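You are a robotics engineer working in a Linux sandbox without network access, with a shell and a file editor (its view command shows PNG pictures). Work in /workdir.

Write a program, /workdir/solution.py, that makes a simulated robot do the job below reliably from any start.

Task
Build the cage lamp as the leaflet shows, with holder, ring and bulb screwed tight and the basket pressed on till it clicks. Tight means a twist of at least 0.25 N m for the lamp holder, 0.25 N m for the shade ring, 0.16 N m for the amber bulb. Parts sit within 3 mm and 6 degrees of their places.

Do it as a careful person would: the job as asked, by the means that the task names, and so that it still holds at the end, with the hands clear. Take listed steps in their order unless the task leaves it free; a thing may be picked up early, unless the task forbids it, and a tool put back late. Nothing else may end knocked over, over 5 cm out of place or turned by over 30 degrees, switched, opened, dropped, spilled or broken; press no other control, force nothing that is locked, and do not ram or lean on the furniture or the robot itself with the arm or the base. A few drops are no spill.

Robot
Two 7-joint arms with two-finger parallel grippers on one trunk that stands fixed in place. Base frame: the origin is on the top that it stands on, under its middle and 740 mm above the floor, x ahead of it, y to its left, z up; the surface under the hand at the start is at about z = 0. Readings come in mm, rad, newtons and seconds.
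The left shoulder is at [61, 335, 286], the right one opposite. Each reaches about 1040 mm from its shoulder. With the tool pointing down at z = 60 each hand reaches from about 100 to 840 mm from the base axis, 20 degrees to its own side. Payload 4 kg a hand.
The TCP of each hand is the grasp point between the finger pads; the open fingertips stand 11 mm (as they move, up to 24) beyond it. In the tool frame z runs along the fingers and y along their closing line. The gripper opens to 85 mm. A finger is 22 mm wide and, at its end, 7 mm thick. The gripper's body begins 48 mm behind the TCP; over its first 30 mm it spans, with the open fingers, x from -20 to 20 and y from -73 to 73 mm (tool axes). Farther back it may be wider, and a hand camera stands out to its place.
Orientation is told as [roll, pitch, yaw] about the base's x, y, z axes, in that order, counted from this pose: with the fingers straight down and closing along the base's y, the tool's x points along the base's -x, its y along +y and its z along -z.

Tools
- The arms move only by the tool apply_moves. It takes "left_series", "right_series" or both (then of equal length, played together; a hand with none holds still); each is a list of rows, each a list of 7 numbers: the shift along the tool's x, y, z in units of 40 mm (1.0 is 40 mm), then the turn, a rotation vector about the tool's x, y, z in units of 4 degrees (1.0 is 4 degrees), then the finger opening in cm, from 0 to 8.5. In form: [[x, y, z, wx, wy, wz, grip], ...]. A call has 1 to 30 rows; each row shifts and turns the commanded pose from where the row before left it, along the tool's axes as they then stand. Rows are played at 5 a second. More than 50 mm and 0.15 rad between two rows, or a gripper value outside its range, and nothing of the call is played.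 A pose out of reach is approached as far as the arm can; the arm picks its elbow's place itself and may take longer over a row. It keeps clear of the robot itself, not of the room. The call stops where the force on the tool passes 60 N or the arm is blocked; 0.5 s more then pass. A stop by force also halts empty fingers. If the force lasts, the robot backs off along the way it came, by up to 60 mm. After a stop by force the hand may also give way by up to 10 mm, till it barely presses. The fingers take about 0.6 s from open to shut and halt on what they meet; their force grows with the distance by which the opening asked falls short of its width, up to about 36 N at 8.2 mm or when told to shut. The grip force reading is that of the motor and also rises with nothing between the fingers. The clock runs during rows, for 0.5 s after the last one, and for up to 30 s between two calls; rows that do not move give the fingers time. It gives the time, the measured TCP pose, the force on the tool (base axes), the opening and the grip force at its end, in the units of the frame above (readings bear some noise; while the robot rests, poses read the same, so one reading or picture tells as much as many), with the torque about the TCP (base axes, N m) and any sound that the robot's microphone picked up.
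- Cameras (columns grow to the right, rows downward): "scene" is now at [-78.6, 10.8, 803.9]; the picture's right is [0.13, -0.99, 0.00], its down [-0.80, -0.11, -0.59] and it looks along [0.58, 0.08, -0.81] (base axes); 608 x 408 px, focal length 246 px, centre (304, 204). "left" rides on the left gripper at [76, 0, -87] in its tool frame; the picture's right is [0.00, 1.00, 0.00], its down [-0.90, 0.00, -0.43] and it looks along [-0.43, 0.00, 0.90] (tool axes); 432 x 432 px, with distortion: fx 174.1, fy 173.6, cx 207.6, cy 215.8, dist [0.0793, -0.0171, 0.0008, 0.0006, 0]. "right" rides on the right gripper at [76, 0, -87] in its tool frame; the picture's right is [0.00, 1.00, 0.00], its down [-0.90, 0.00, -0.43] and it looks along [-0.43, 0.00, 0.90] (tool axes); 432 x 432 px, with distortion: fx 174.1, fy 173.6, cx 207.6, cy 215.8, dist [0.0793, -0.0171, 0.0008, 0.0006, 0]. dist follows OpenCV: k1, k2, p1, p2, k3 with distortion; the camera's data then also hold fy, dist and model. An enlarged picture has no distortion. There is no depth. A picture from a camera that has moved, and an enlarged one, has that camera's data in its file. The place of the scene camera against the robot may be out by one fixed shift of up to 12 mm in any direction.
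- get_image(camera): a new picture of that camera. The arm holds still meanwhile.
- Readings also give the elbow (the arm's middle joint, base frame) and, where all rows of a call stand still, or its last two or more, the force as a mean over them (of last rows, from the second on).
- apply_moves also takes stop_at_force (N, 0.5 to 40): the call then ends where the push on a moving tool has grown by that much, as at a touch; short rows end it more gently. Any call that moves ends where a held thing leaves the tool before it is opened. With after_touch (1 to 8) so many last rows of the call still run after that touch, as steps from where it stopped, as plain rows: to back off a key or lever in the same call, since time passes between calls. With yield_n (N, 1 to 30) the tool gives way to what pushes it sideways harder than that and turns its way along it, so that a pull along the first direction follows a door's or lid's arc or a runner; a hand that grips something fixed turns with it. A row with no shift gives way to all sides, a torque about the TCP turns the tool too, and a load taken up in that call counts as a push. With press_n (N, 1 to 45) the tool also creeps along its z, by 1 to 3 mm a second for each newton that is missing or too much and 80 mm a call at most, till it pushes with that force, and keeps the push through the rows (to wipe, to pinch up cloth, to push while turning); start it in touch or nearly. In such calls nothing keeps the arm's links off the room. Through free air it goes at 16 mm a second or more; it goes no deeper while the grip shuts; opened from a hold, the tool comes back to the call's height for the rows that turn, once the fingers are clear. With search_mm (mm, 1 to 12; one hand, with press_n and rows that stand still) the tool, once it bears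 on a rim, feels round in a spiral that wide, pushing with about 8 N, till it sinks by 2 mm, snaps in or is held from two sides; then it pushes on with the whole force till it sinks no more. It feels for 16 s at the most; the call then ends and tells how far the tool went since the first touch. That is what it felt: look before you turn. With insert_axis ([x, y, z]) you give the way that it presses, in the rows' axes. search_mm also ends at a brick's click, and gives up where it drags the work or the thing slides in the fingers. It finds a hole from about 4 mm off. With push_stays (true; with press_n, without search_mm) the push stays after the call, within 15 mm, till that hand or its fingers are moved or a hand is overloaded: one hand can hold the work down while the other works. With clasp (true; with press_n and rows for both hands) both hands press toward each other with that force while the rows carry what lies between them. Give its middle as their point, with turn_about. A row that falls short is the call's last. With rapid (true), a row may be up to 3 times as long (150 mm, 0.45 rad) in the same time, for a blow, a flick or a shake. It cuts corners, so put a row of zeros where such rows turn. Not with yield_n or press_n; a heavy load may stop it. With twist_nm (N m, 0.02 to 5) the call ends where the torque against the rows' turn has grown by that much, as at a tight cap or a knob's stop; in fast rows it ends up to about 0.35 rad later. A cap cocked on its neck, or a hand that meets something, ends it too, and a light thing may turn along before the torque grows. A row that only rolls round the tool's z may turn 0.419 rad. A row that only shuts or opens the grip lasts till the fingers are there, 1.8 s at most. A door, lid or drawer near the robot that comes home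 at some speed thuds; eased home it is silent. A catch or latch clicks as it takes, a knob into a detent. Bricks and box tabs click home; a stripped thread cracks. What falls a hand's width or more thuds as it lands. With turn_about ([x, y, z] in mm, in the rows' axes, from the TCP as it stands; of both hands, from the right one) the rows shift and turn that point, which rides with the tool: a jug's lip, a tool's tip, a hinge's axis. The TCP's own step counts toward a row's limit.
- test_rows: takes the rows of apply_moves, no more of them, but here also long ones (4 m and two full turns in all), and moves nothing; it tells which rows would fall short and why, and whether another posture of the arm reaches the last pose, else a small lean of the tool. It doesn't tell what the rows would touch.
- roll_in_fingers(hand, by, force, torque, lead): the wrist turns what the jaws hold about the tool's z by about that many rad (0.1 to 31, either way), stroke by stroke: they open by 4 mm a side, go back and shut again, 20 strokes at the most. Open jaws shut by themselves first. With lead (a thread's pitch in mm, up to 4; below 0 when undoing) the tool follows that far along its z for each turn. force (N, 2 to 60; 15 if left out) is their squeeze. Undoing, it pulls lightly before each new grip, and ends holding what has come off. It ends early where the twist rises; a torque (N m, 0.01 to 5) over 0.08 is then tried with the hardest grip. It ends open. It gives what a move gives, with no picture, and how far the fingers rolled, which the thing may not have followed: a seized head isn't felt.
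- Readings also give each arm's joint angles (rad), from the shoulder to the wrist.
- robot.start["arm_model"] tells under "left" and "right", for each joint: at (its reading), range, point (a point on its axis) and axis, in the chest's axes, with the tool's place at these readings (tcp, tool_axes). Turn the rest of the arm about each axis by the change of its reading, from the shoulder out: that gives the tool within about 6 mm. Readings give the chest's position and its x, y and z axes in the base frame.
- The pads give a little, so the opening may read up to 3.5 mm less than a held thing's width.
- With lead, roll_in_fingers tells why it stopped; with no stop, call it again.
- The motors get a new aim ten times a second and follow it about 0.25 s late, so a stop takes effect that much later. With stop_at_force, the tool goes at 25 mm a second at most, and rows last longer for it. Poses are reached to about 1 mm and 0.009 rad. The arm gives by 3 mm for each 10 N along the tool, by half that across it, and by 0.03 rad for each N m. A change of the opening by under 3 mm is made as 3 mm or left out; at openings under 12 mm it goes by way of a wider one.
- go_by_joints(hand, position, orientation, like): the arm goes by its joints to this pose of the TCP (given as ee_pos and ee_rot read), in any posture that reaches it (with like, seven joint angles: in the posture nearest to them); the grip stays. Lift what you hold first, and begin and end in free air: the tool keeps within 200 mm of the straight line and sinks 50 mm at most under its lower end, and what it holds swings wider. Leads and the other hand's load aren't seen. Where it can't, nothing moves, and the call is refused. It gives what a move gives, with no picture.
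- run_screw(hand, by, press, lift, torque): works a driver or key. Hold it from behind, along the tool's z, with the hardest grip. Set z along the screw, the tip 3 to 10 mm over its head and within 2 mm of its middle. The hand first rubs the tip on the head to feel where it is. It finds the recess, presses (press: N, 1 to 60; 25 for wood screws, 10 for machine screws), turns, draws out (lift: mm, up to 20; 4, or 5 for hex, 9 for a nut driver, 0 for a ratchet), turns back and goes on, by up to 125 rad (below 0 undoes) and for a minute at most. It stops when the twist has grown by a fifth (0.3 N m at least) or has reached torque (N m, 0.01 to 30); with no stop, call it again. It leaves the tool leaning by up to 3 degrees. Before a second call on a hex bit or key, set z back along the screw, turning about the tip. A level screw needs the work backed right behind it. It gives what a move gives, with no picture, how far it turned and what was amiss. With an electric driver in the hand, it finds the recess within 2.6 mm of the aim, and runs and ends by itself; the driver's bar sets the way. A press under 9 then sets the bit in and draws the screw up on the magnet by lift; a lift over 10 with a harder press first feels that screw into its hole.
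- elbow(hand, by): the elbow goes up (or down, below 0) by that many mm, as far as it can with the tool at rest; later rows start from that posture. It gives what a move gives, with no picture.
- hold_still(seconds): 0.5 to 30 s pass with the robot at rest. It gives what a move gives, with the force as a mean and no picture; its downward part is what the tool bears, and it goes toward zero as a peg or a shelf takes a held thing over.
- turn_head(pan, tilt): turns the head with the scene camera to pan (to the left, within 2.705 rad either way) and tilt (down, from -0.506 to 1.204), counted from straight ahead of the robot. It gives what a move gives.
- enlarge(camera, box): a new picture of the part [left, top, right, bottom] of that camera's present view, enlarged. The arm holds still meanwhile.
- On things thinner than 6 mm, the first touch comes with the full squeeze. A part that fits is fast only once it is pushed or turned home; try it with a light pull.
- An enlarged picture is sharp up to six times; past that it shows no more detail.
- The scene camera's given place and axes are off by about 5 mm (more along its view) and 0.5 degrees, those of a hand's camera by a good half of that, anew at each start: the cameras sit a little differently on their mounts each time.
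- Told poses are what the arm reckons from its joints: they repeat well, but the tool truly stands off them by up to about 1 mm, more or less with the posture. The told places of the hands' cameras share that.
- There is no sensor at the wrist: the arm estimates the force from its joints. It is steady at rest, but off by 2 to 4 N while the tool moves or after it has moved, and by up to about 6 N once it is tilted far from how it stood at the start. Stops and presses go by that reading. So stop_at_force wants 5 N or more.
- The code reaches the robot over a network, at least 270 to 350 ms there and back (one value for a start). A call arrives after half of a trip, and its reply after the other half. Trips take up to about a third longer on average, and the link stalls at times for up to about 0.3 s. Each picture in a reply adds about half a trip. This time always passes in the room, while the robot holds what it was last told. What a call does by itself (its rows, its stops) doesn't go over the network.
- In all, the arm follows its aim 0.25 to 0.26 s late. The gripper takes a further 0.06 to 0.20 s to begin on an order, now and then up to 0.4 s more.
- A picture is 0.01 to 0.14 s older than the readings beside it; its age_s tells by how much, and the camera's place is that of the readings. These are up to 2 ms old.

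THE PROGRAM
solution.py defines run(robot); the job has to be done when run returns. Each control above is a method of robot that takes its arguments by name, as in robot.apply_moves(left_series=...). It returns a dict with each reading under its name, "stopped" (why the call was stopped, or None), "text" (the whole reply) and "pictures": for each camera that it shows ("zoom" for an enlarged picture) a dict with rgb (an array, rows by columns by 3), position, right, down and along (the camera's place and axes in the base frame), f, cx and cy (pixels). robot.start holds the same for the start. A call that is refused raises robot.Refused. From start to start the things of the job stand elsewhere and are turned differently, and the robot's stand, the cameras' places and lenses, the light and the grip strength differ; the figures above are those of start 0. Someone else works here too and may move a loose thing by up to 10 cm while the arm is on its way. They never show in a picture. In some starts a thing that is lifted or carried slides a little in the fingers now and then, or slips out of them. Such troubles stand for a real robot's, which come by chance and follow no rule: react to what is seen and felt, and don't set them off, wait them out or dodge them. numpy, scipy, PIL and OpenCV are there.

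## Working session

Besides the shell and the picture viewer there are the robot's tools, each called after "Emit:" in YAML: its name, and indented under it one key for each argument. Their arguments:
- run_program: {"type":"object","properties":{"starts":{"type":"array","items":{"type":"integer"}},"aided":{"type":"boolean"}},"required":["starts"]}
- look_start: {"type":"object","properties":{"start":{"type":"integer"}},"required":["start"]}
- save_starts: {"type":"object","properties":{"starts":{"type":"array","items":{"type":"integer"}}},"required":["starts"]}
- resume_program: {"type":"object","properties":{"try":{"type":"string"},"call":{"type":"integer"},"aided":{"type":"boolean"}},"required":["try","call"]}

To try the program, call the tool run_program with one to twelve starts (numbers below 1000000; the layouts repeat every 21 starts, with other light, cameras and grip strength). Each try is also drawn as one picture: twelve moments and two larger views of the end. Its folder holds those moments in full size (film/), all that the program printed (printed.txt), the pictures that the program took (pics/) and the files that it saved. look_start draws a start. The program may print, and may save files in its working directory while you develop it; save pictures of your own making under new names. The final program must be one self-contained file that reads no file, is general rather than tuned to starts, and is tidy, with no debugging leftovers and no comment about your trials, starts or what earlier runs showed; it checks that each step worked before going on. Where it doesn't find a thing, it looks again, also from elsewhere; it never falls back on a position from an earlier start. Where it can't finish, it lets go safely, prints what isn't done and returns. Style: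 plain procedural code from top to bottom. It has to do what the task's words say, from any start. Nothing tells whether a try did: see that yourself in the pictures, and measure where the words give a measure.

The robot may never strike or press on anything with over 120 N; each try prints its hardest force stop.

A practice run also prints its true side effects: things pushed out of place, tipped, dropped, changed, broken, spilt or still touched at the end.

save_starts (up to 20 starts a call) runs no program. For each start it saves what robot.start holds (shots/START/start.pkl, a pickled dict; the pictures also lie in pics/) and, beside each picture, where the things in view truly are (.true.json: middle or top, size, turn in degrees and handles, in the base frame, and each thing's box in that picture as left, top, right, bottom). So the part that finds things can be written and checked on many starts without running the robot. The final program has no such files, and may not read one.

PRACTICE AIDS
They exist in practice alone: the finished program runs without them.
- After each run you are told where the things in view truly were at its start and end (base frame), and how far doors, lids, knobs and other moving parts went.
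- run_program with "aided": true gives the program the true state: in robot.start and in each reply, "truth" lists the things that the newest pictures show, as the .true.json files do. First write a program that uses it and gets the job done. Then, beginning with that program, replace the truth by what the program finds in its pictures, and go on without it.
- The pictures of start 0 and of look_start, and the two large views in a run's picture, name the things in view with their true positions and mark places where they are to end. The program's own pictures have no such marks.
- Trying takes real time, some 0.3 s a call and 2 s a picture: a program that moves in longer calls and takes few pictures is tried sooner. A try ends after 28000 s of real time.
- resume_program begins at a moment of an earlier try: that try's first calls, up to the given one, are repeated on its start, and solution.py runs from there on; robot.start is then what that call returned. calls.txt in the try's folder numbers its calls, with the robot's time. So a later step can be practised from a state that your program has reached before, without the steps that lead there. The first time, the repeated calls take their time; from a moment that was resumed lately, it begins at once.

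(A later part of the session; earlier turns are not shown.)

```bash
cd /workdir && ls dev && wc -l dev/p*.py && cat dev/p1.py
```

```text
core1.py
e1.py
e2.py
e3.py
fit1.py
geo.py
kin0.py
lib0.py
mock.py
mont.py
off.py
p1.py
p2.py
p3.py
p4.py
rep.py
tail.py
x1.py
  227 dev/p1.py
  418 dev/p2.py
  392 dev/p3.py
  495 dev/p4.py
 1532 total
"""Build the cage lamp: stem, cup, holder, crown, ring, bulb and basket, in that order.

Lengths are in mm and angles in rad. A pose is a pair (origin, axes) in the base frame; a part's origin is the
middle of its underside, its z is its axis and its x points along a spoke (on the lamp: toward a screw).
"""
import cv2
import numpy as np
from scipy.optimize import least_squares
from scipy.spatial.transform import Rotation as Rot

HANDS = ("left", "right")
UP = np.array([0.0, 0.0, 1.0])
DOWN_TOOL = np.diag([-1.0, 1.0, -1.0])
CAMERA_AT = np.array([76.0, 0.0, -87.0])
BOARD_TOP = 9.0
BACK = 90.0  # how far behind a grip the hand stands to look, and draws back to
CRUISE = 125.0  # the height above which longer ways pass over any loose part, wherever it may have been put
BLACK, WHITE, BRASS, AMBER, WOOD = range(5)

# The turned things, each as closed outlines of (radius, height) with their material.
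PROFILES = {
    "lamp": [(BLACK, [(0, 20), (55, 20), (55, 39.5), (52.5, 42), (0, 42)]),
             (WHITE, [(0, 42), (4.9, 42), (4.9, 87), (4.1, 90), (0, 90)])],
    "stem": [(BRASS, [(6.6, 0), (10, 0), (10, 36), (6.6, 36), (5.5, 33.6), (5.5, 2.4)])],
    "cup": [(BLACK, [(5.5, 0), (26, 0), (26, 23), (23.4, 23), (22.5, 3), (5.5, 3)])],
    "holder": [(WHITE, [(5, 0), (17.5, 0), (19.5, 2), (19.5, 27.2), (27.6, 27.2), (27.6, 29.3), (19.2, 29.3), (20.2, 32),
                        (20.2, 54.2), (18.5, 58.3), (15, 58.3), (13.8, 56), (13.8, 34.6), (0, 34.6), (0, 10), (5, 10)]),
               (BRASS, [(13.7, 37), (14.6, 37), (14.6, 55.5), (13.7, 55.5)])],
    "crown": [(BLACK, [(20.8, 0), (36.1, 0), (36.1, 2.1), (20.8, 2.1)]),
              (BLACK, [(86.3, 27.5), (88.8, 27.5), (88.8, 42.9), (86.3, 42.9)])],
    "ring": [(BRASS, [(21.7, 0), (27, 0), (27, 13), (21.7, 13), (20.4, 10.1), (20.4, 2.9)])],
    "bulb": [(BRASS, [(0, 0), (5, 0), (12.6, 7.6), (12.6, 26.6), (0, 26.6)]),
             (AMBER, [(0, 26.6), (12.6, 26.6), (14.1, 35.8), (22.6, 55.9), (22.6, 82), (19.1, 90.9), (11.2, 96.9),
                      (0, 99)])],
    "basket": [(BLACK, [(89.5, 0), (93.2, 0), (93.2, 11.8), (85, 11.8), (85, 8), (89.5, 8)]),
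               (BLACK, [(68, 82), (68, 84), (67, 85), (65, 85), (64, 84), (64, 82), (65, 81), (67, 81)]),
               (BRASS, [(0, 81), (12, 81), (12, 102), (10, 104), (0, 104)])],
    "peg": [(BRASS, [(0, 0), (3.5, 0), (3.5, 12), (0, 12)])],
    "nest": [(WOOD, [(14.5, 0), (22.5, 0), (22.5, 18), (14.5, 18)])],
}
# The path of each of the six wire spokes.
SPOKES = {"crown": [(36, 2), (62, 5), (87, 29)], "basket": [(90, 11), (95, 45), (66, 83), (12, 85)]}
# The flat-sided things, as half their width and their corners (y, z) seen from the side.
BLOCKS = {
    "lamp": (80, [(-80, 0), (80, 0), (80, 20), (-80, 20)]),
    "board": (120, [(-160, 0), (160, 0), (160, 9), (-160, 9)]),
    "leaflet": (220, [(-110, 0), (110, 0), (70, 275), (45, 275)]),
}
# The tilts in degrees at which a loose part rests on a level top, and those at which it may lean on something.
FLAT_RESTS = {"lamp": (0,), "stem": (0, 90), "cup": (0, 90, 180), "holder": (0, 71, 107, 180), "crown": (0, 180),
              "ring": (0,), "bulb": (90,), "basket": (0,)}
LEANING_RESTS = {"stem": (50,), "cup": (18,), "ring": (14,), "bulb": (75, 105, 0)}

# How a part is held: its width there, the spot (y, z) between the pads, and how far the fingertips may go past it.
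GRIPS = {"stem": (20, (0, 24), (11, 6, 1)), "cup": (52, (0, 14), (11, 7, 3)), "holder": (40, (0, 47), (11, 6, 1)),
         "crown": (3, (87.5, 38), (10, 6)), "ring": (54, (0, 9), (7, 4.5, 2)), "bulb": (45, (0, 69), (11, 6, 1)),
         "basket": (24, (0, 99), (8, 5))}
# The parts in the leaflet's order, with the height of the underside where each may first meet the lamp on its way
# down, where it comes to rest, and where it is in the end.
STEPS = {"stem": (90, 42, 42), "cup": (90, 78, 78), "holder": (101, 86, 82), "crown": (140, 111.5, 111.5),
         "ring": (140, 122, 114.3), "bulb": (140, 129.5, 117), "basket": (156, 149.5, 148)}
# The threads: turns to the seat, the height of the fingertips, and the mean twist (N m) over so many small steps
# at which the part is tight with some to spare.
THREADS = {"holder": (4, 122, 0.3, 15), "ring": (3, 122, 0.38, 3), "bulb": (3, 178, 0.25, 6)}

W = {}


class Trouble(Exception):
    """A step did not work."""


# ---------------------------------------------------------------- geometry

def unit(v):
    v = np.asarray(v, float)
    return v / np.maximum(np.linalg.norm(v, axis=-1, keepdims=True), 1e-9)


def turn(vector):
    return Rot.from_rotvec(vector).as_matrix()


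def about_z(angle):
    return turn(UP * angle)


def angle_between(A, B):
    return Rot.from_matrix(A.T @ B).magnitude()


def compose(a, b):
    return a[0] + a[1] @ b[0], a[1] @ b[1]


def inverse(pose):
    return -pose[0] @ pose[1], pose[1].T


def place(pose, points):
    return pose[0] + np.asarray(points, float) @ pose[1].T


def local(pose, points):
    return (points - pose[0]) @ pose[1]


def tilt(pose):
    return np.arccos(np.clip(pose[1][2, 2], -1, 1))


def heading(pose):
    return np.arctan2(pose[1][1, 0], pose[1][0, 0])


def grid(centre, reach, pitch):
    """Points of a level square grid within reach of the centre."""
    steps = np.arange(-int(reach / pitch), int(reach / pitch) + 1) * pitch
    x, y = [a.ravel() for a in np.meshgrid(steps, steps)]
    return (centre + np.c_[x, y, 0 * x])[np.hypot(x, y) <= reach + 1e-6]


def along(corners, pitch):
    """Evenly spaced points on the line through the corners."""
    corners = np.asarray(corners, float)
    return np.vstack([np.linspace(a, b, int(np.ceil(np.linalg.norm(b - a) / pitch)) + 1)
                      for a, b in zip(corners, corners[1:])])


def make_shape(outlines, wires):
    """Tables over (radius, height), in quarter mm: material, distance to the thing, and that with its spokes."""
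    loops = [np.array(loop, float) for _, loop in outlines]
    corners = np.vstack(loops)
    radius, height = corners.max(0)
    paint = np.zeros((int(height + 80) * 4, int(radius + 50) * 4), np.uint8)
    for (material, _), loop in zip(outlines, loops):
        loop = np.where(loop[:, :1] == 0, loop - [2, 0], loop)
        cv2.fillPoly(paint, [np.round((loop + [0, 40]) * 4).astype(np.int32)], material + 1)
    bulk = paint.copy()
    for wire in wires:
        cv2.polylines(bulk, [np.round((np.array(wire) + [0, 40]) * 4).astype(np.int32)], False, 1, 16)
    outside, inside, around = [cv2.distanceTransform(mask.astype(np.uint8), cv2.DIST_L2, 5) / 4
                               for mask in (paint == 0, paint > 0, bulk == 0)]
    middle = (height + corners[:, 1].min()) / 2
    return dict(outlines=outlines, wires=wires, loops=loops, corners=corners, paint=paint, middle=UP * middle,
                skin=outside - np.maximum(inside - 0.25, 0), bulk=around - inside,
                size=np.linalg.norm(corners - [0, middle], axis=1).max())


def lookup(table, points):
    """A shape's table at points in the shape's frame; past the table's rim the rest of the way is added."""
    r, z = np.hypot(points[..., 0], points[..., 1]) * 4, (points[..., 2] + 40) * 4
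    col, row = np.minimum(r, table.shape[1] - 1), np.clip(z, 0, table.shape[0] - 1)
    return table[(row + 0.5).astype(int), (col + 0.5).astype(int)] + np.hypot(r - col, z - row) / 4


def kind(name):
    return name.split()[-1]


def middle(name, pose):
    return place(pose, W["shapes"][kind(name)]["middle"]) if kind(name) in W["shapes"] else pose[0]


def lowest(name, pose):
    """The height of a turned thing's lowest point."""
    corners = W["shapes"][name]["corners"]
    return pose[0][2] + (corners[:, 1] * np.cos(tilt(pose)) - corners[:, 0] * np.sin(tilt(pose))).min()


def distance(name, pose, points):
    """How far the points are from a thing."""
    inner = local(pose, points)
    far = np.full(points.shape[:-1], np.inf)
    if kind(name) in W["shapes"]:
        far = lookup(W["shapes"][kind(name)]["bulk"], inner)
    if kind(name) in BLOCKS:
        half, side = BLOCKS[kind(name)]
        normals = unit((np.roll(side, -1, 0) - side)[:, ::-1] * [1, -1])
        across = (inner[..., 1:] @ normals.T - (normals * side).sum(1)).max(-1)
        far = np.minimum(far, np.maximum(across, np.abs(inner[..., 0]) - half))
    return far


def finger_reach(width):
    """How far the fingertips stand beyond the TCP at an opening."""
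    return np.sqrt(56.7 ** 2 - (width / 2 - 5.5) ** 2) - 32


def hand_blocks(width):
    """The hand as blocks of eight corners in the tool frame: eight for the fingers, then palm, camera and wrist."""
    tip, y = finger_reach(width), width / 2
    finger = [(tip, -11, 11, y, y + 7), (tip - 12, -11, 11, y, y + 12), (tip - 38, -11, 11, y, y + 14),
              (tip - 55, -20, 20, y - 4, y + 31), (-94, -20, 20, 0, 66)]
    pairs = [(a, b, side) for side in (1, -1) for a, b in zip(finger, finger[1:])]
    for front, back, *span in ((-50, -98, -30, 30, -36, 36), (-80, -126, -52, 107, -21, 21),
                               (-126, -182, -42, 85, -45, 45), (-182, -310, -42, 42, -42, 42)):
        pairs.append(((front, *span), (back, *span), 1))
    return np.array([[(x, side * y, z) for z, x0, x1, y0, y1 in (a, b) for x in (x0, x1) for y in (y0, y1)]
                     for a, b, side in pairs])


# ---------------------------------------------------------------- readings

def call(control, **args):
    try:
        reply = getattr(W["robot"], control)(**args)
    except W["robot"].Refused as refusal:
        raise Trouble(f"the robot refused a call ({refusal})") from refusal
    if "left_ee_pos" in reply:
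        W["now"] = reply
    return reply


def tool(hand):
    return (np.array(W["now"][hand + "_ee_pos"], float),
            Rot.from_euler("xyz", W["now"][hand + "_ee_rot"]).as_matrix() @ DOWN_TOOL)


def joints(hand):
    return np.array(W["now"][hand + "_joint angles"], float)


def opening(hand):
    return W["now"][hand + "_gripper_width"]
```

```bash
cd /workdir && cat dev/p4.py
```

```text
# ---------------------------------------------------------------- knowing where things are

def note(name, pose):
    """Keep a thing's pose, and with a board's those of the pegs or the nest on it."""
    W["poses"][name] = pose
    fittings = {"stem board": {"1 peg": 80, "2 peg": 10, "3 peg": -70}, "bulb board": {"nest": 70}}
    for fitting, x in fittings.get(name, {}).items():
        W["poses"][fitting] = place(pose, (x, -115, BOARD_TOP)), np.eye(3)


def remoteness(point):
    """How much less a find counts for lying far from the boards."""
    boards = [distance(name, pose, point) for name, pose in W["poses"].items() if kind(name) == "board"]
    return 0.4 * ramp(min(boards, default=0), 100, 400)


def find(view, name, centre, reach):
    """The likeliest place of a thing in a wide picture as (match, pose), leaving out places where it proved not to be."""
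    found = [(value - remoteness(pose[0]), pose) for (value, pose), *_ in search(view, name, centre, reach, 4)
             if all(np.linalg.norm(middle(name, pose) - point) > 30 for point in W["not at"].get(name, ()))]
    return max(found, key=lambda f: f[0], default=(0.0, None))


def survey_table():
    """Find the base, the leaflet, the boards and the parts in the head's picture."""
    view, centre = scene_view(), np.array([480.0, 0, 0])
    for name in ("lamp", "leaflet"):
        value, pose = find(view, name, centre, 560)
        if value < 0.3:
            raise Trouble(f"the {name} is not to be seen")
        note(name, nudge(view, name, pose, 8)[1])
    note("lamp", with_screws(view, W["poses"]["lamp"]) or W["poses"]["lamp"])
    boards = [nudge(view, "board", found[0][1], 10)[1] for found in search(view, "board", centre, 560, 2)]
    for name, pose in zip(("stem board", "bulb board"), sorted(boards, key=lambda pose: pose[0][1])):
        note(name, pose)
    for name in ("crown", "basket", "holder", "bulb", "ring", "cup", "stem"):
        value, pose = find(view, name, centre, 560)
        if value > 0.3:
            note(name, pose)


def seek(name):
    """Look all over for a thing that is not where it was thought to be: from the head, then with the hands."""
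    last = W["poses"].pop(name, None)
    park()
    value, pose = find(scene_view(), name, np.array([480.0, 0, 0]), 560)
    points = [np.array([x, y, 0.0]) for x in (550, 250, 800) for y in (-300, 0, 300)]
    points.sort(key=lambda point: np.linalg.norm(point - last[0]) if last else 0)
    for point in points:
        hand, view_pose = plan_look(point, 400) if value < 0.45 else (None, None)
        if hand:
            travel(hand, view_pose)
            value, pose = find(hand_view(hand), name, point, 260)
    if value < 0.45:
        raise Trouble(f"the {name} is nowhere to be seen")
    note(name, pose)


def update_neighbours(view, name):
    """Set right the poses of the things around a part, as far as a wide picture shows them."""
    for other, pose in list(W["poses"].items()):
        if other in (name, "leaflet", "nest") or kind(other) == "peg":
            continue
        if distance(other, pose, middle(name, W["poses"][name])) > 150:
            continue
        points = place(pose, template(other, local(pose, view["eye"][0]))[0])
        if sample(view["clear"], project(view, points)).mean() > 0.5:
            value, better = nudge(view, other, pose, 10)
            if value < 0.25 and other in STEPS:
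                value, better = find(view, other, pose[0], 130)
            if value > 0.4 and other != "lamp":
                note(other, better)


def locate(hand, name):
    """Measure a loose part from where the hand is; tells whether it was there or nearby."""
    wide, centre = hand_view(hand), middle(name, W["poses"][name])
    update_neighbours(wide, name)
    finds = [found[0] for found in search(wide, name, centre, 150)]
    finds.sort(key=lambda f: 0.15 * (np.linalg.norm(middle(name, f[1]) - centre) > 30) - f[0])
    for value, pose in finds[:2]:
        if value > 0.25:
            close = hand_view(hand, middle(name, pose), W["shapes"][name]["size"] * 1.15 + 10)
            quality, pose = measure(close, name, middle(name, pose))
            if quality > 0.65:
                note(name, pose)
                return True
    return False


def lamp_view(hand, point, half, cover):
    """A picture in which a part, given as its name and pose, is marked as hiding the lamp."""
    view = hand_view(hand, point, half)
    for loop in W["shapes"][cover[0]]["loops"] if cover else ():
        if loop[:, 0].max() < 60:
            hide(view, rim_points(*cover, loop + [1.5, 0]))
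    return view


def locate_lamp(hand, cover=None, doubt=0.0):
    """Measure where the lamp stands, with so much doubt of its height; returns the picture and the pose seen in it."""
    size = W["shapes"]["lamp"]["corners"][:, 0].max() * 1.15 + 14
    for wider in (False, True):
        pose = W["poses"]["lamp"]
        if wider:
            value, found = find(lamp_view(hand, None, 0, cover), "lamp", pose[0], 150)
            pose = found[0] if found else pose[0], pose[1]
        view = lamp_view(hand, middle("lamp", pose), size, cover)
        share, pose = max((fit(view, "lamp", start, [4, 4, doubt, 0, 0, 0], reach=7)
                           for start in (pose, nudge(view, "lamp", pose, 14)[1])), key=lambda result: result[0])
        if share > 0.35:
            pose = with_screws(view, pose) or pose
            note("lamp", (pose[0] * [1, 1, 0], pose[1]))
            return view, pose
    raise Trouble("the lamp is not where it stood")


def calibrate(hand):
    """Find how the hand's camera sits on its mount, from views of the bare base from all around."""
    views, out = [], on_lamp(0)[0] - W["arm"][hand]["point"][1]
    for step, (x, z) in enumerate([(0, 110), (70, 200), (-50, 130)] * 4):
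        axes = about_z(np.arctan2(out[1], out[0]) + np.radians(30 + 60 * step)) @ DOWN_TOOL
        pose = on_lamp(42)[0] - axes @ [x, 0, z], axes
        if hand_gaps(pose[0][None], axes[None], hand_points(85))[0] < 20:
            continue
        try:
            travel(hand, pose)
        except Trouble:
            continue
        if hand not in W["table"]:
            hand_view(hand)
        before = on_lamp(0)[0]
        view, seen = locate_lamp(hand, doubt=5)
        if np.linalg.norm(on_lamp(0)[0] - before) > 14:
            views.clear()
        views.append((view["told"], local(view["eye"], seen[0] + 42 * UP)))
        if len(views) == 6:
            break

    def errors(x):
        misses = [local(compose(told, (x[:3], turn(x[3:6]))), np.r_[x[6:], 42]) - point for told, point in views]
        weighed = [miss - 0.7 * (miss @ unit(point)) * unit(point) for miss, (_, point) in zip(misses, views)]
        return np.r_[np.ravel(weighed) / 0.4, x[:3] / 3, x[3:6] / 0.005]

    x = least_squares(errors, np.r_[np.zeros(6), W["poses"]["lamp"][0][:2]], loss="soft_l1", f_scale=2).x
    W["mount"][hand] = x[:3], turn(x[3:6])
    note("lamp", (np.r_[x[6:], 0], W["poses"]["lamp"][1]))


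def see_in_hand(hand, name, held):
    """The pose in the hand of a part that is thought to be held like this; None if it isn't seen there."""
    now = tool(hand)
    expected = compose(now, held)
    view = hand_view(hand, middle(name, expected), W["shapes"][name]["size"] * 1.1 + 8)
    pads = place(now, UP * 15)
    spins = [turn(now[1][:, 1] * a) for a in np.radians([0, -8, 8, -16, 16, -25, 25])]
    poses = [(pads + spin @ (expected[0] - pads), spin @ expected[1]) for spin in spins]
    shifts = grid(np.zeros(3), 18, 1.5)[:, [0, 2, 1]] @ now[1].T
    table = scores(view, name, poses, shifts) - 0.004 * np.linalg.norm(shifts, axis=1)
    results = [fit(view, name, expected, [2, 1.5, 0.7, 0.01, 0.015, 0.02 * (name == "crown")], now[1])]
    for i in np.argsort(-table.max(1))[:3]:
        results.append(fit(view, name, (poses[i][0] + shifts[table[i].argmax()], poses[i][1]),
                           [3, 1.5, 4, 0.01, 0.1, 0.02 * (name == "crown")], now[1]))
    values = [share + 0.5 * scores(view, name, [pose], np.zeros((1, 3)))[0, 0] for share, pose in results]
    best = int(np.argmax(np.array(values) + [0.08, 0, 0, 0]))
    return compose(inverse(now), results[best][1]) if values[best] > 0.55 else None


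# ---------------------------------------------------------------- handling

def take(name):
    """Look at a part, take it, and lift it gently; returns the hand."""
    shunned, seen_from = W["shunned"].setdefault(name, []), None
    for _ in range(8):
        if name not in W["poses"]:
            seek(name)
        plan = plan_take(name, shunned)
        if plan:
            hand, pose, width, held = plan
            hover = pose[0] - BACK * pose[1][:, 2], pose[1]
            if seen_from == hand and np.linalg.norm(hover[0] - tool(hand)[0]) < 35 and angle_between(
                    hover[1], tool(hand)[1]) < 0.3:
                break
        else:
            (hand, hover), width = plan_look(middle(name, W["poses"][name]), 260 + 20 * len(shunned)), 60
            if not hand or seen_from:
                raise Trouble(f"no way was found to take the {name}")
        grip(hand, width)
        travel(hand, hover)
        seen_from = hand if locate(hand, name) else None
        if not seen_from:
            W["not at"].setdefault(name, []).append(middle(name, W["poses"][name]))
            seek(name)
    else:
        raise Trouble(f"the {name} could not be approached")
    W["not at"][name] = []
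    grip(hand, width)
    line(hand, *hover)
    line(hand, pose[0] - 45 * pose[1][:, 2])
    feel(hand, pose[0])
    short = np.linalg.norm(tool(hand)[0] - pose[0])
    held = see_in_hand(hand, name, compose(inverse(tool(hand)), compose(pose, held)))
    if short > 4 or held is None:
        shunned.append(pose)
        raise Trouble(f"the fingers did not get around the {name}")
    grip(hand, 0)
    if abs(opening(hand) - GRIPS[name][0]) > 3 or opening(hand) < 1.5:
        shunned.append(pose)
        grip(hand, width)
        raise Trouble(f"the fingers did not close on the {name} as they should")
    W["held"], W["taken from"] = (name, held), (pose, width)
    del W["poses"][name]
    line(hand, W["aim"][hand][0] + 20 * UP, speed=14)
    line(hand, W["aim"][hand][0] + 40 * UP, speed=40)
    check_hold(hand)
    return hand


def check_hold(hand):
    """Look at how the part now sits in the fingers."""
    name, held = W["held"]
    W["held"] = name, see_in_hand(hand, name, held) or held


def let_go(hand, width):
    """Open the fingers where the part rests, and draw them back."""
    name, held = W["held"]
    W["held"], W["poses"][name] = None, compose(tool(hand), held)
    grip(hand, width)
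    back_off(hand)


def set_down(hand):
    """Set what the hand holds on a free place."""
    pose, width = plan_rest(hand, *W["held"]) or W["taken from"]
    travel(hand, (pose[0] + 50 * UP, pose[1]))
    feel(hand, pose[0] - 12 * UP, 5)
    let_go(hand, width)


def underside(hand):
    return place(tool(hand), W["held"][1][0])[2]


def over_lamp(hand, height):
    """The tool's pose that has the held part upright over the lamp at a height, turned as little as can be."""
    name, held = W["held"]
    now = compose(W["aim"][hand], held)
    if name in SPOKES:
        target = min(turns(name, goal_on_lamp(name, height)), key=lambda pose: angle_between(pose[1], now[1]))
    else:
        target = on_lamp(height)[0], Rot.align_vectors([UP], [now[1][:, 2]])[0].as_matrix() @ now[1]
    return compose(target, inverse(held))


def put_on(hand):
    """Lower the held part onto the lamp till it rests where it should; returns the opening that frees it there.

    Returns None if the part cannot go on as it is held.
    """
    name, held = W["held"]
    (entry, rest, _), top, options = STEPS[name], clear_height(), rate_on_lamp([hand], name, [held])
    if not options or not may_go_on(name, np.degrees(np.arccos(-held[1][2, 2]))):
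        return None
    _, _, _, pose, width = options[0]
    travel(hand, (pose[0] + UP * (top - rest), pose[1]))
    lifted = False
    for aside in np.array([(0, 0, 0)] * 3 + [(1.3, 0, 0), (-1.3, 0, 0), (0, 1.3, 0), (0, -1.3, 0)]):
        check_hold(hand)
        try:
            view, _ = locate_lamp(hand, (name, compose(tool(hand), W["held"][1])))
        except Trouble:
            if lifted and feel(hand, W["aim"][hand][0] - UP * (top - rest + 10)):
                return width  # the part had caught, and the lamp had come up with it
            raise
        if name == "basket":
            W["spokes"] = W["poses"]["lamp"][1].T @ with_spokes(view, "crown", on_lamp(STEPS["crown"][2]))[1]
        hover = over_lamp(hand, top)
        if np.linalg.norm(hover[0] - W["aim"][hand][0]) > 15:
            travel(hand, hover)
            continue
        line(hand, hover[0] + aside, hover[1])
        line(hand, over_lamp(hand, entry + 5)[0] + aside, speed=40)
        if feel(hand, over_lamp(hand, rest - 8)[0] + aside) and abs(underside(hand) - rest) < 3.3:
            return width
        line(hand, W["aim"][hand][0] + UP * (top - underside(hand)), speed=25)
        lifted = True
    raise Trouble(f"the {name} would not go on")


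def see_on_lamp(hand, name, height):
    """Whether the hand's camera sees a part upright on the lamp at about a height."""
    locate_lamp(hand, (name, on_lamp(height)))
    view = hand_view(hand, middle(name, on_lamp(height)), W["shapes"][name]["size"] * 1.15 + 10)
    share, pose = fit(view, name, on_lamp(height), [1, 1, 3, 0.04, 0.04, 0], reach=7)
    return share > 0.4 and abs(pose[0][2] - height) < 5 and tilt(pose) < 0.1


def is_on_lamp(name, height):
    """Look whether a part is on the lamp at about a height: from where the hand is, then from other sides."""
    for spin in (0.0, 2.1, 2.1):
        hand = W["busy"]
        if spin or not hand or tool(hand)[1][2, 2] > -0.9:
            hand = go_over_lamp([height + 2 * W["shapes"][name]["middle"][2] + 70], spin)
        if see_on_lamp(hand, name, height):
            return True
    return False


def roll_room(hand):
    """How far the wrist can still roll clockwise, and back."""
    axes, frame = [values[0] for values in chain(hand, joints(hand))[1::2]]
    q = joints(hand)[6] * np.sign(axes[6] @ frame[:, 2])
    return 2.9 - q, 2.9 + q


def roll(hand, angle, sink=0.0, step=0.4, **options):
    """Roll the tool clockwise about its z while it sinks."""
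    position, axes = W["aim"][hand]
    count = max(int(np.ceil(abs(angle) / step)), 1)
    shares = np.arange(1, count + 1) / count
    return play(hand, [(position + axes[:, 2] * sink * s, axes @ about_z(angle * s)) for s in shares], **options)


def tighten(hand, name):
    """Turn the part on in small steps, with the lamp pressed onto the top; tells whether it became tight.

    The twist is felt at rest after each step, and counted from what was felt while the thread still ran free.
    """
    _, _, wanted, count = THREADS[name]
    line(hand, W["aim"][hand][0] - 4 * UP, speed=15)
    felt = []
    while len(felt) < 60 and roll_room(hand)[0] > 0.05:
        position, axes = W["aim"][hand]
        felt.append(play(hand, [(position, axes @ about_z(0.03))] * 3)[hand + "_moment"][2])
        if len(felt) >= count and np.mean(felt[-count:]) - np.clip(np.mean(felt[:8]), 0, 0.12) > wanted:
            return True
    return False


def screw_height(name):
    """The height of a screwed part's underside, as far as it has been turned."""
    return np.interp(W["turned"], [0, 2 * np.pi * THREADS[name][0]], STEPS[name][1:])


def screw(name):
    """Turn a part that rests on its thread home, stroke by stroke, and tighten it."""
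    width, (seat, tips, _, _), facet = GRIPS[name][0], THREADS[name], np.pi / 6
    height = tips + finger_reach(width)
    hand = go_over_lamp([height + 70, height])
    grip(hand, width + 20)
    locate_lamp(hand, (name, on_lamp(screw_height(name))))
    position = on_lamp(height)[0]
    line(hand, position + 70 * UP)
    line(hand, position + 40 * UP)
    if feel(hand, position) and tool(hand)[0][2] > height + 2:
        raise Trouble(f"the fingers did not get around the {name} on the lamp")
    for _ in range(12):
        grip(hand, width + 10)
        line(hand, position, about_z(heading(compose(tool(hand), (0 * UP, DOWN_TOOL)))) @ DOWN_TOOL)
        roll(hand, -(roll_room(hand)[1] // facet) * facet)
        grip(hand, 0)
        if abs(opening(hand) - width) > 4:
            raise Trouble(f"the fingers did not close on the {name} on the lamp")
        line(hand, position - 4 * UP)
        room, free, before = roll_room(hand)[0], 2 * np.pi * seat - 0.6 - W["turned"], screw_height(name)
        last = 0 <= free < room - 1.5
        angle = free if last else min(room - 0.4, free - 0.2 if free > 0 else room - 1.5)
        W["turned"] += angle
        stopped = roll(hand, angle, before - screw_height(name), 0.3, twist_nm=0.4)["stopped"]
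        tight = (stopped or last) and tighten(hand, name)
        W["turned"] += room - roll_room(hand)[0] - angle
        if tight:
            grip(hand, width + 10)
            line(hand, position)
            return back_off(hand)
    raise Trouble(f"the {name} turns without getting tight")


def press_home(hand):
    """Press the basket down till it clicks."""
    position, axes = W["aim"][hand]
    for depth in range(4, 32, 3):
        reply = play(hand, [(position - depth * UP, axes)])
        if "snap" in reply.get("heard", "") or "click" in reply.get("heard", ""):
            return line(hand, position - 2 * UP)
        if reply["stopped"] or reply[hand + "_wrist_force"][2] > 38:
            break
    line(hand, position)
    raise Trouble("the basket did not click")


def add_to_lamp(name):
    """Count a part that is in its place as a piece of the lamp."""
    lamp, part, rise = W["shapes"]["lamp"], W["shapes"][name], np.array([0, STEPS[name][2]])
    W["shapes"]["lamp"] = make_shape(lamp["outlines"] + [(material, loop + rise) for material, loop in part["outlines"]],
                                     lamp["wires"] + [wire + rise for wire in part["wires"]])
    W["poses"].pop(name, None)


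def begin(robot):
    """Take in the robot's make, and take both hands up and aside."""
    start = robot.start
    W.update({"robot": robot, "now": start, "held": None, "busy": None, "poses": {}, "table": {}, "not at": {},
              "shunned": {}, "turned": 0.0, "spokes": about_z(0.04), "arm": {}, "aim": {}, "grip": {}, "lens": {}, "parked": {}})
    W["shapes"] = {name: make_shape(outlines, [SPOKES[name]] if name in SPOKES else [])
                   for name, outlines in PROFILES.items()}
    W["mount"] = {camera: (np.zeros(3), np.eye(3)) for camera in HANDS + ("scene",)}
    for hand in HANDS:
        arm = {key: np.array(value, float) for key, value in start["arm_model"][hand].items()}
        W["arm"][hand] = dict(arm, axis=unit(arm["axis"]), chest=np.array(start["chest position"], float))
        W["aim"][hand], W["grip"][hand] = tool(hand), 85.0
        view = make_view(hand, start["pictures"][hand])
        W["lens"][hand] = dict(f=view["f"], centre=view["centre"], dist=start["pictures"][hand]["dist"],
                               pose=compose(inverse(tool(hand)), view["told"]))
        W["parked"][hand] = postures(hand, *[part[None] for part in parking_pose(hand)])[0][0]


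def clear_view():
    for hand in HANDS:
        line(hand, np.r_[W["aim"][hand][0][:2], 390.0])
        swing(hand, W["parked"][hand], parking_pose(hand))
    call("turn_head", pan=0.0, tilt=0.95)


def build(name):
    """Take a part and put it on; if it cannot go on as it is held, set it down better and take it again."""
    for _ in range(5):
        hand = take(name)
        width = put_on(hand)
        if width:
            if name == "basket":
                press_home(hand)
            return let_go(hand, width)
        set_down(hand)
    raise Trouble(f"the {name} could not be turned the right way up")


def get_clear():
    """Set down what is held; or, if the fingers are at something, open them and draw back."""
    hand = W["busy"]
    if hand:
        W["aim"][hand] = position, axes = tool(hand)
        if W["held"]:
            line(hand, position + UP * np.clip(clear_height() - underside(hand), 0, 50), speed=25)
            set_down(hand)
        elif hand_gaps(position[None], axes[None], hand_points(max(opening(hand), 10)))[0] < 25:
            grip(hand, max(opening(hand) + 10, W["grip"][hand]))
            back_off(hand)


def mount(name):
    """Bring a part to its place on the lamp, trying again when something goes wrong."""
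    placed = False
    for attempt in range(7):
        try:
            if attempt:
                get_clear()
            if not placed:
                build(name)
                placed, W["turned"] = True, 0.0
            if not is_on_lamp(name, screw_height(name) if name in THREADS else STEPS[name][2]) and not W["turned"]:
                placed = False
                W["poses"].pop(name, None)
                raise Trouble(f"the {name} is not on the lamp")
            if name in THREADS:
                screw(name)
                if not is_on_lamp(name, STEPS[name][2]):
                    raise Trouble(f"the {name} is not screwed home")
            return add_to_lamp(name)
        except Trouble as trouble:
            print(f"Trying again, as {trouble}.")
    raise Trouble(f"the {name} could not be mounted")


def run(robot):
    begin(robot)
    left = list(STEPS)
    try:
        clear_view()
        survey_table()
        for hand in HANDS:
            calibrate(hand)
        while left:
            mount(left[0])
            left.pop(0)
        print("The lamp is built.")
    except Trouble as trouble:
        print(f"Stopped, as {trouble}. Not mounted: {', '.join(left)}.")
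    for _ in range(3):
        try:
            get_clear()
            return park()
        except Trouble as trouble:
            print(f"The hand is not clear yet, as {trouble}.")
```

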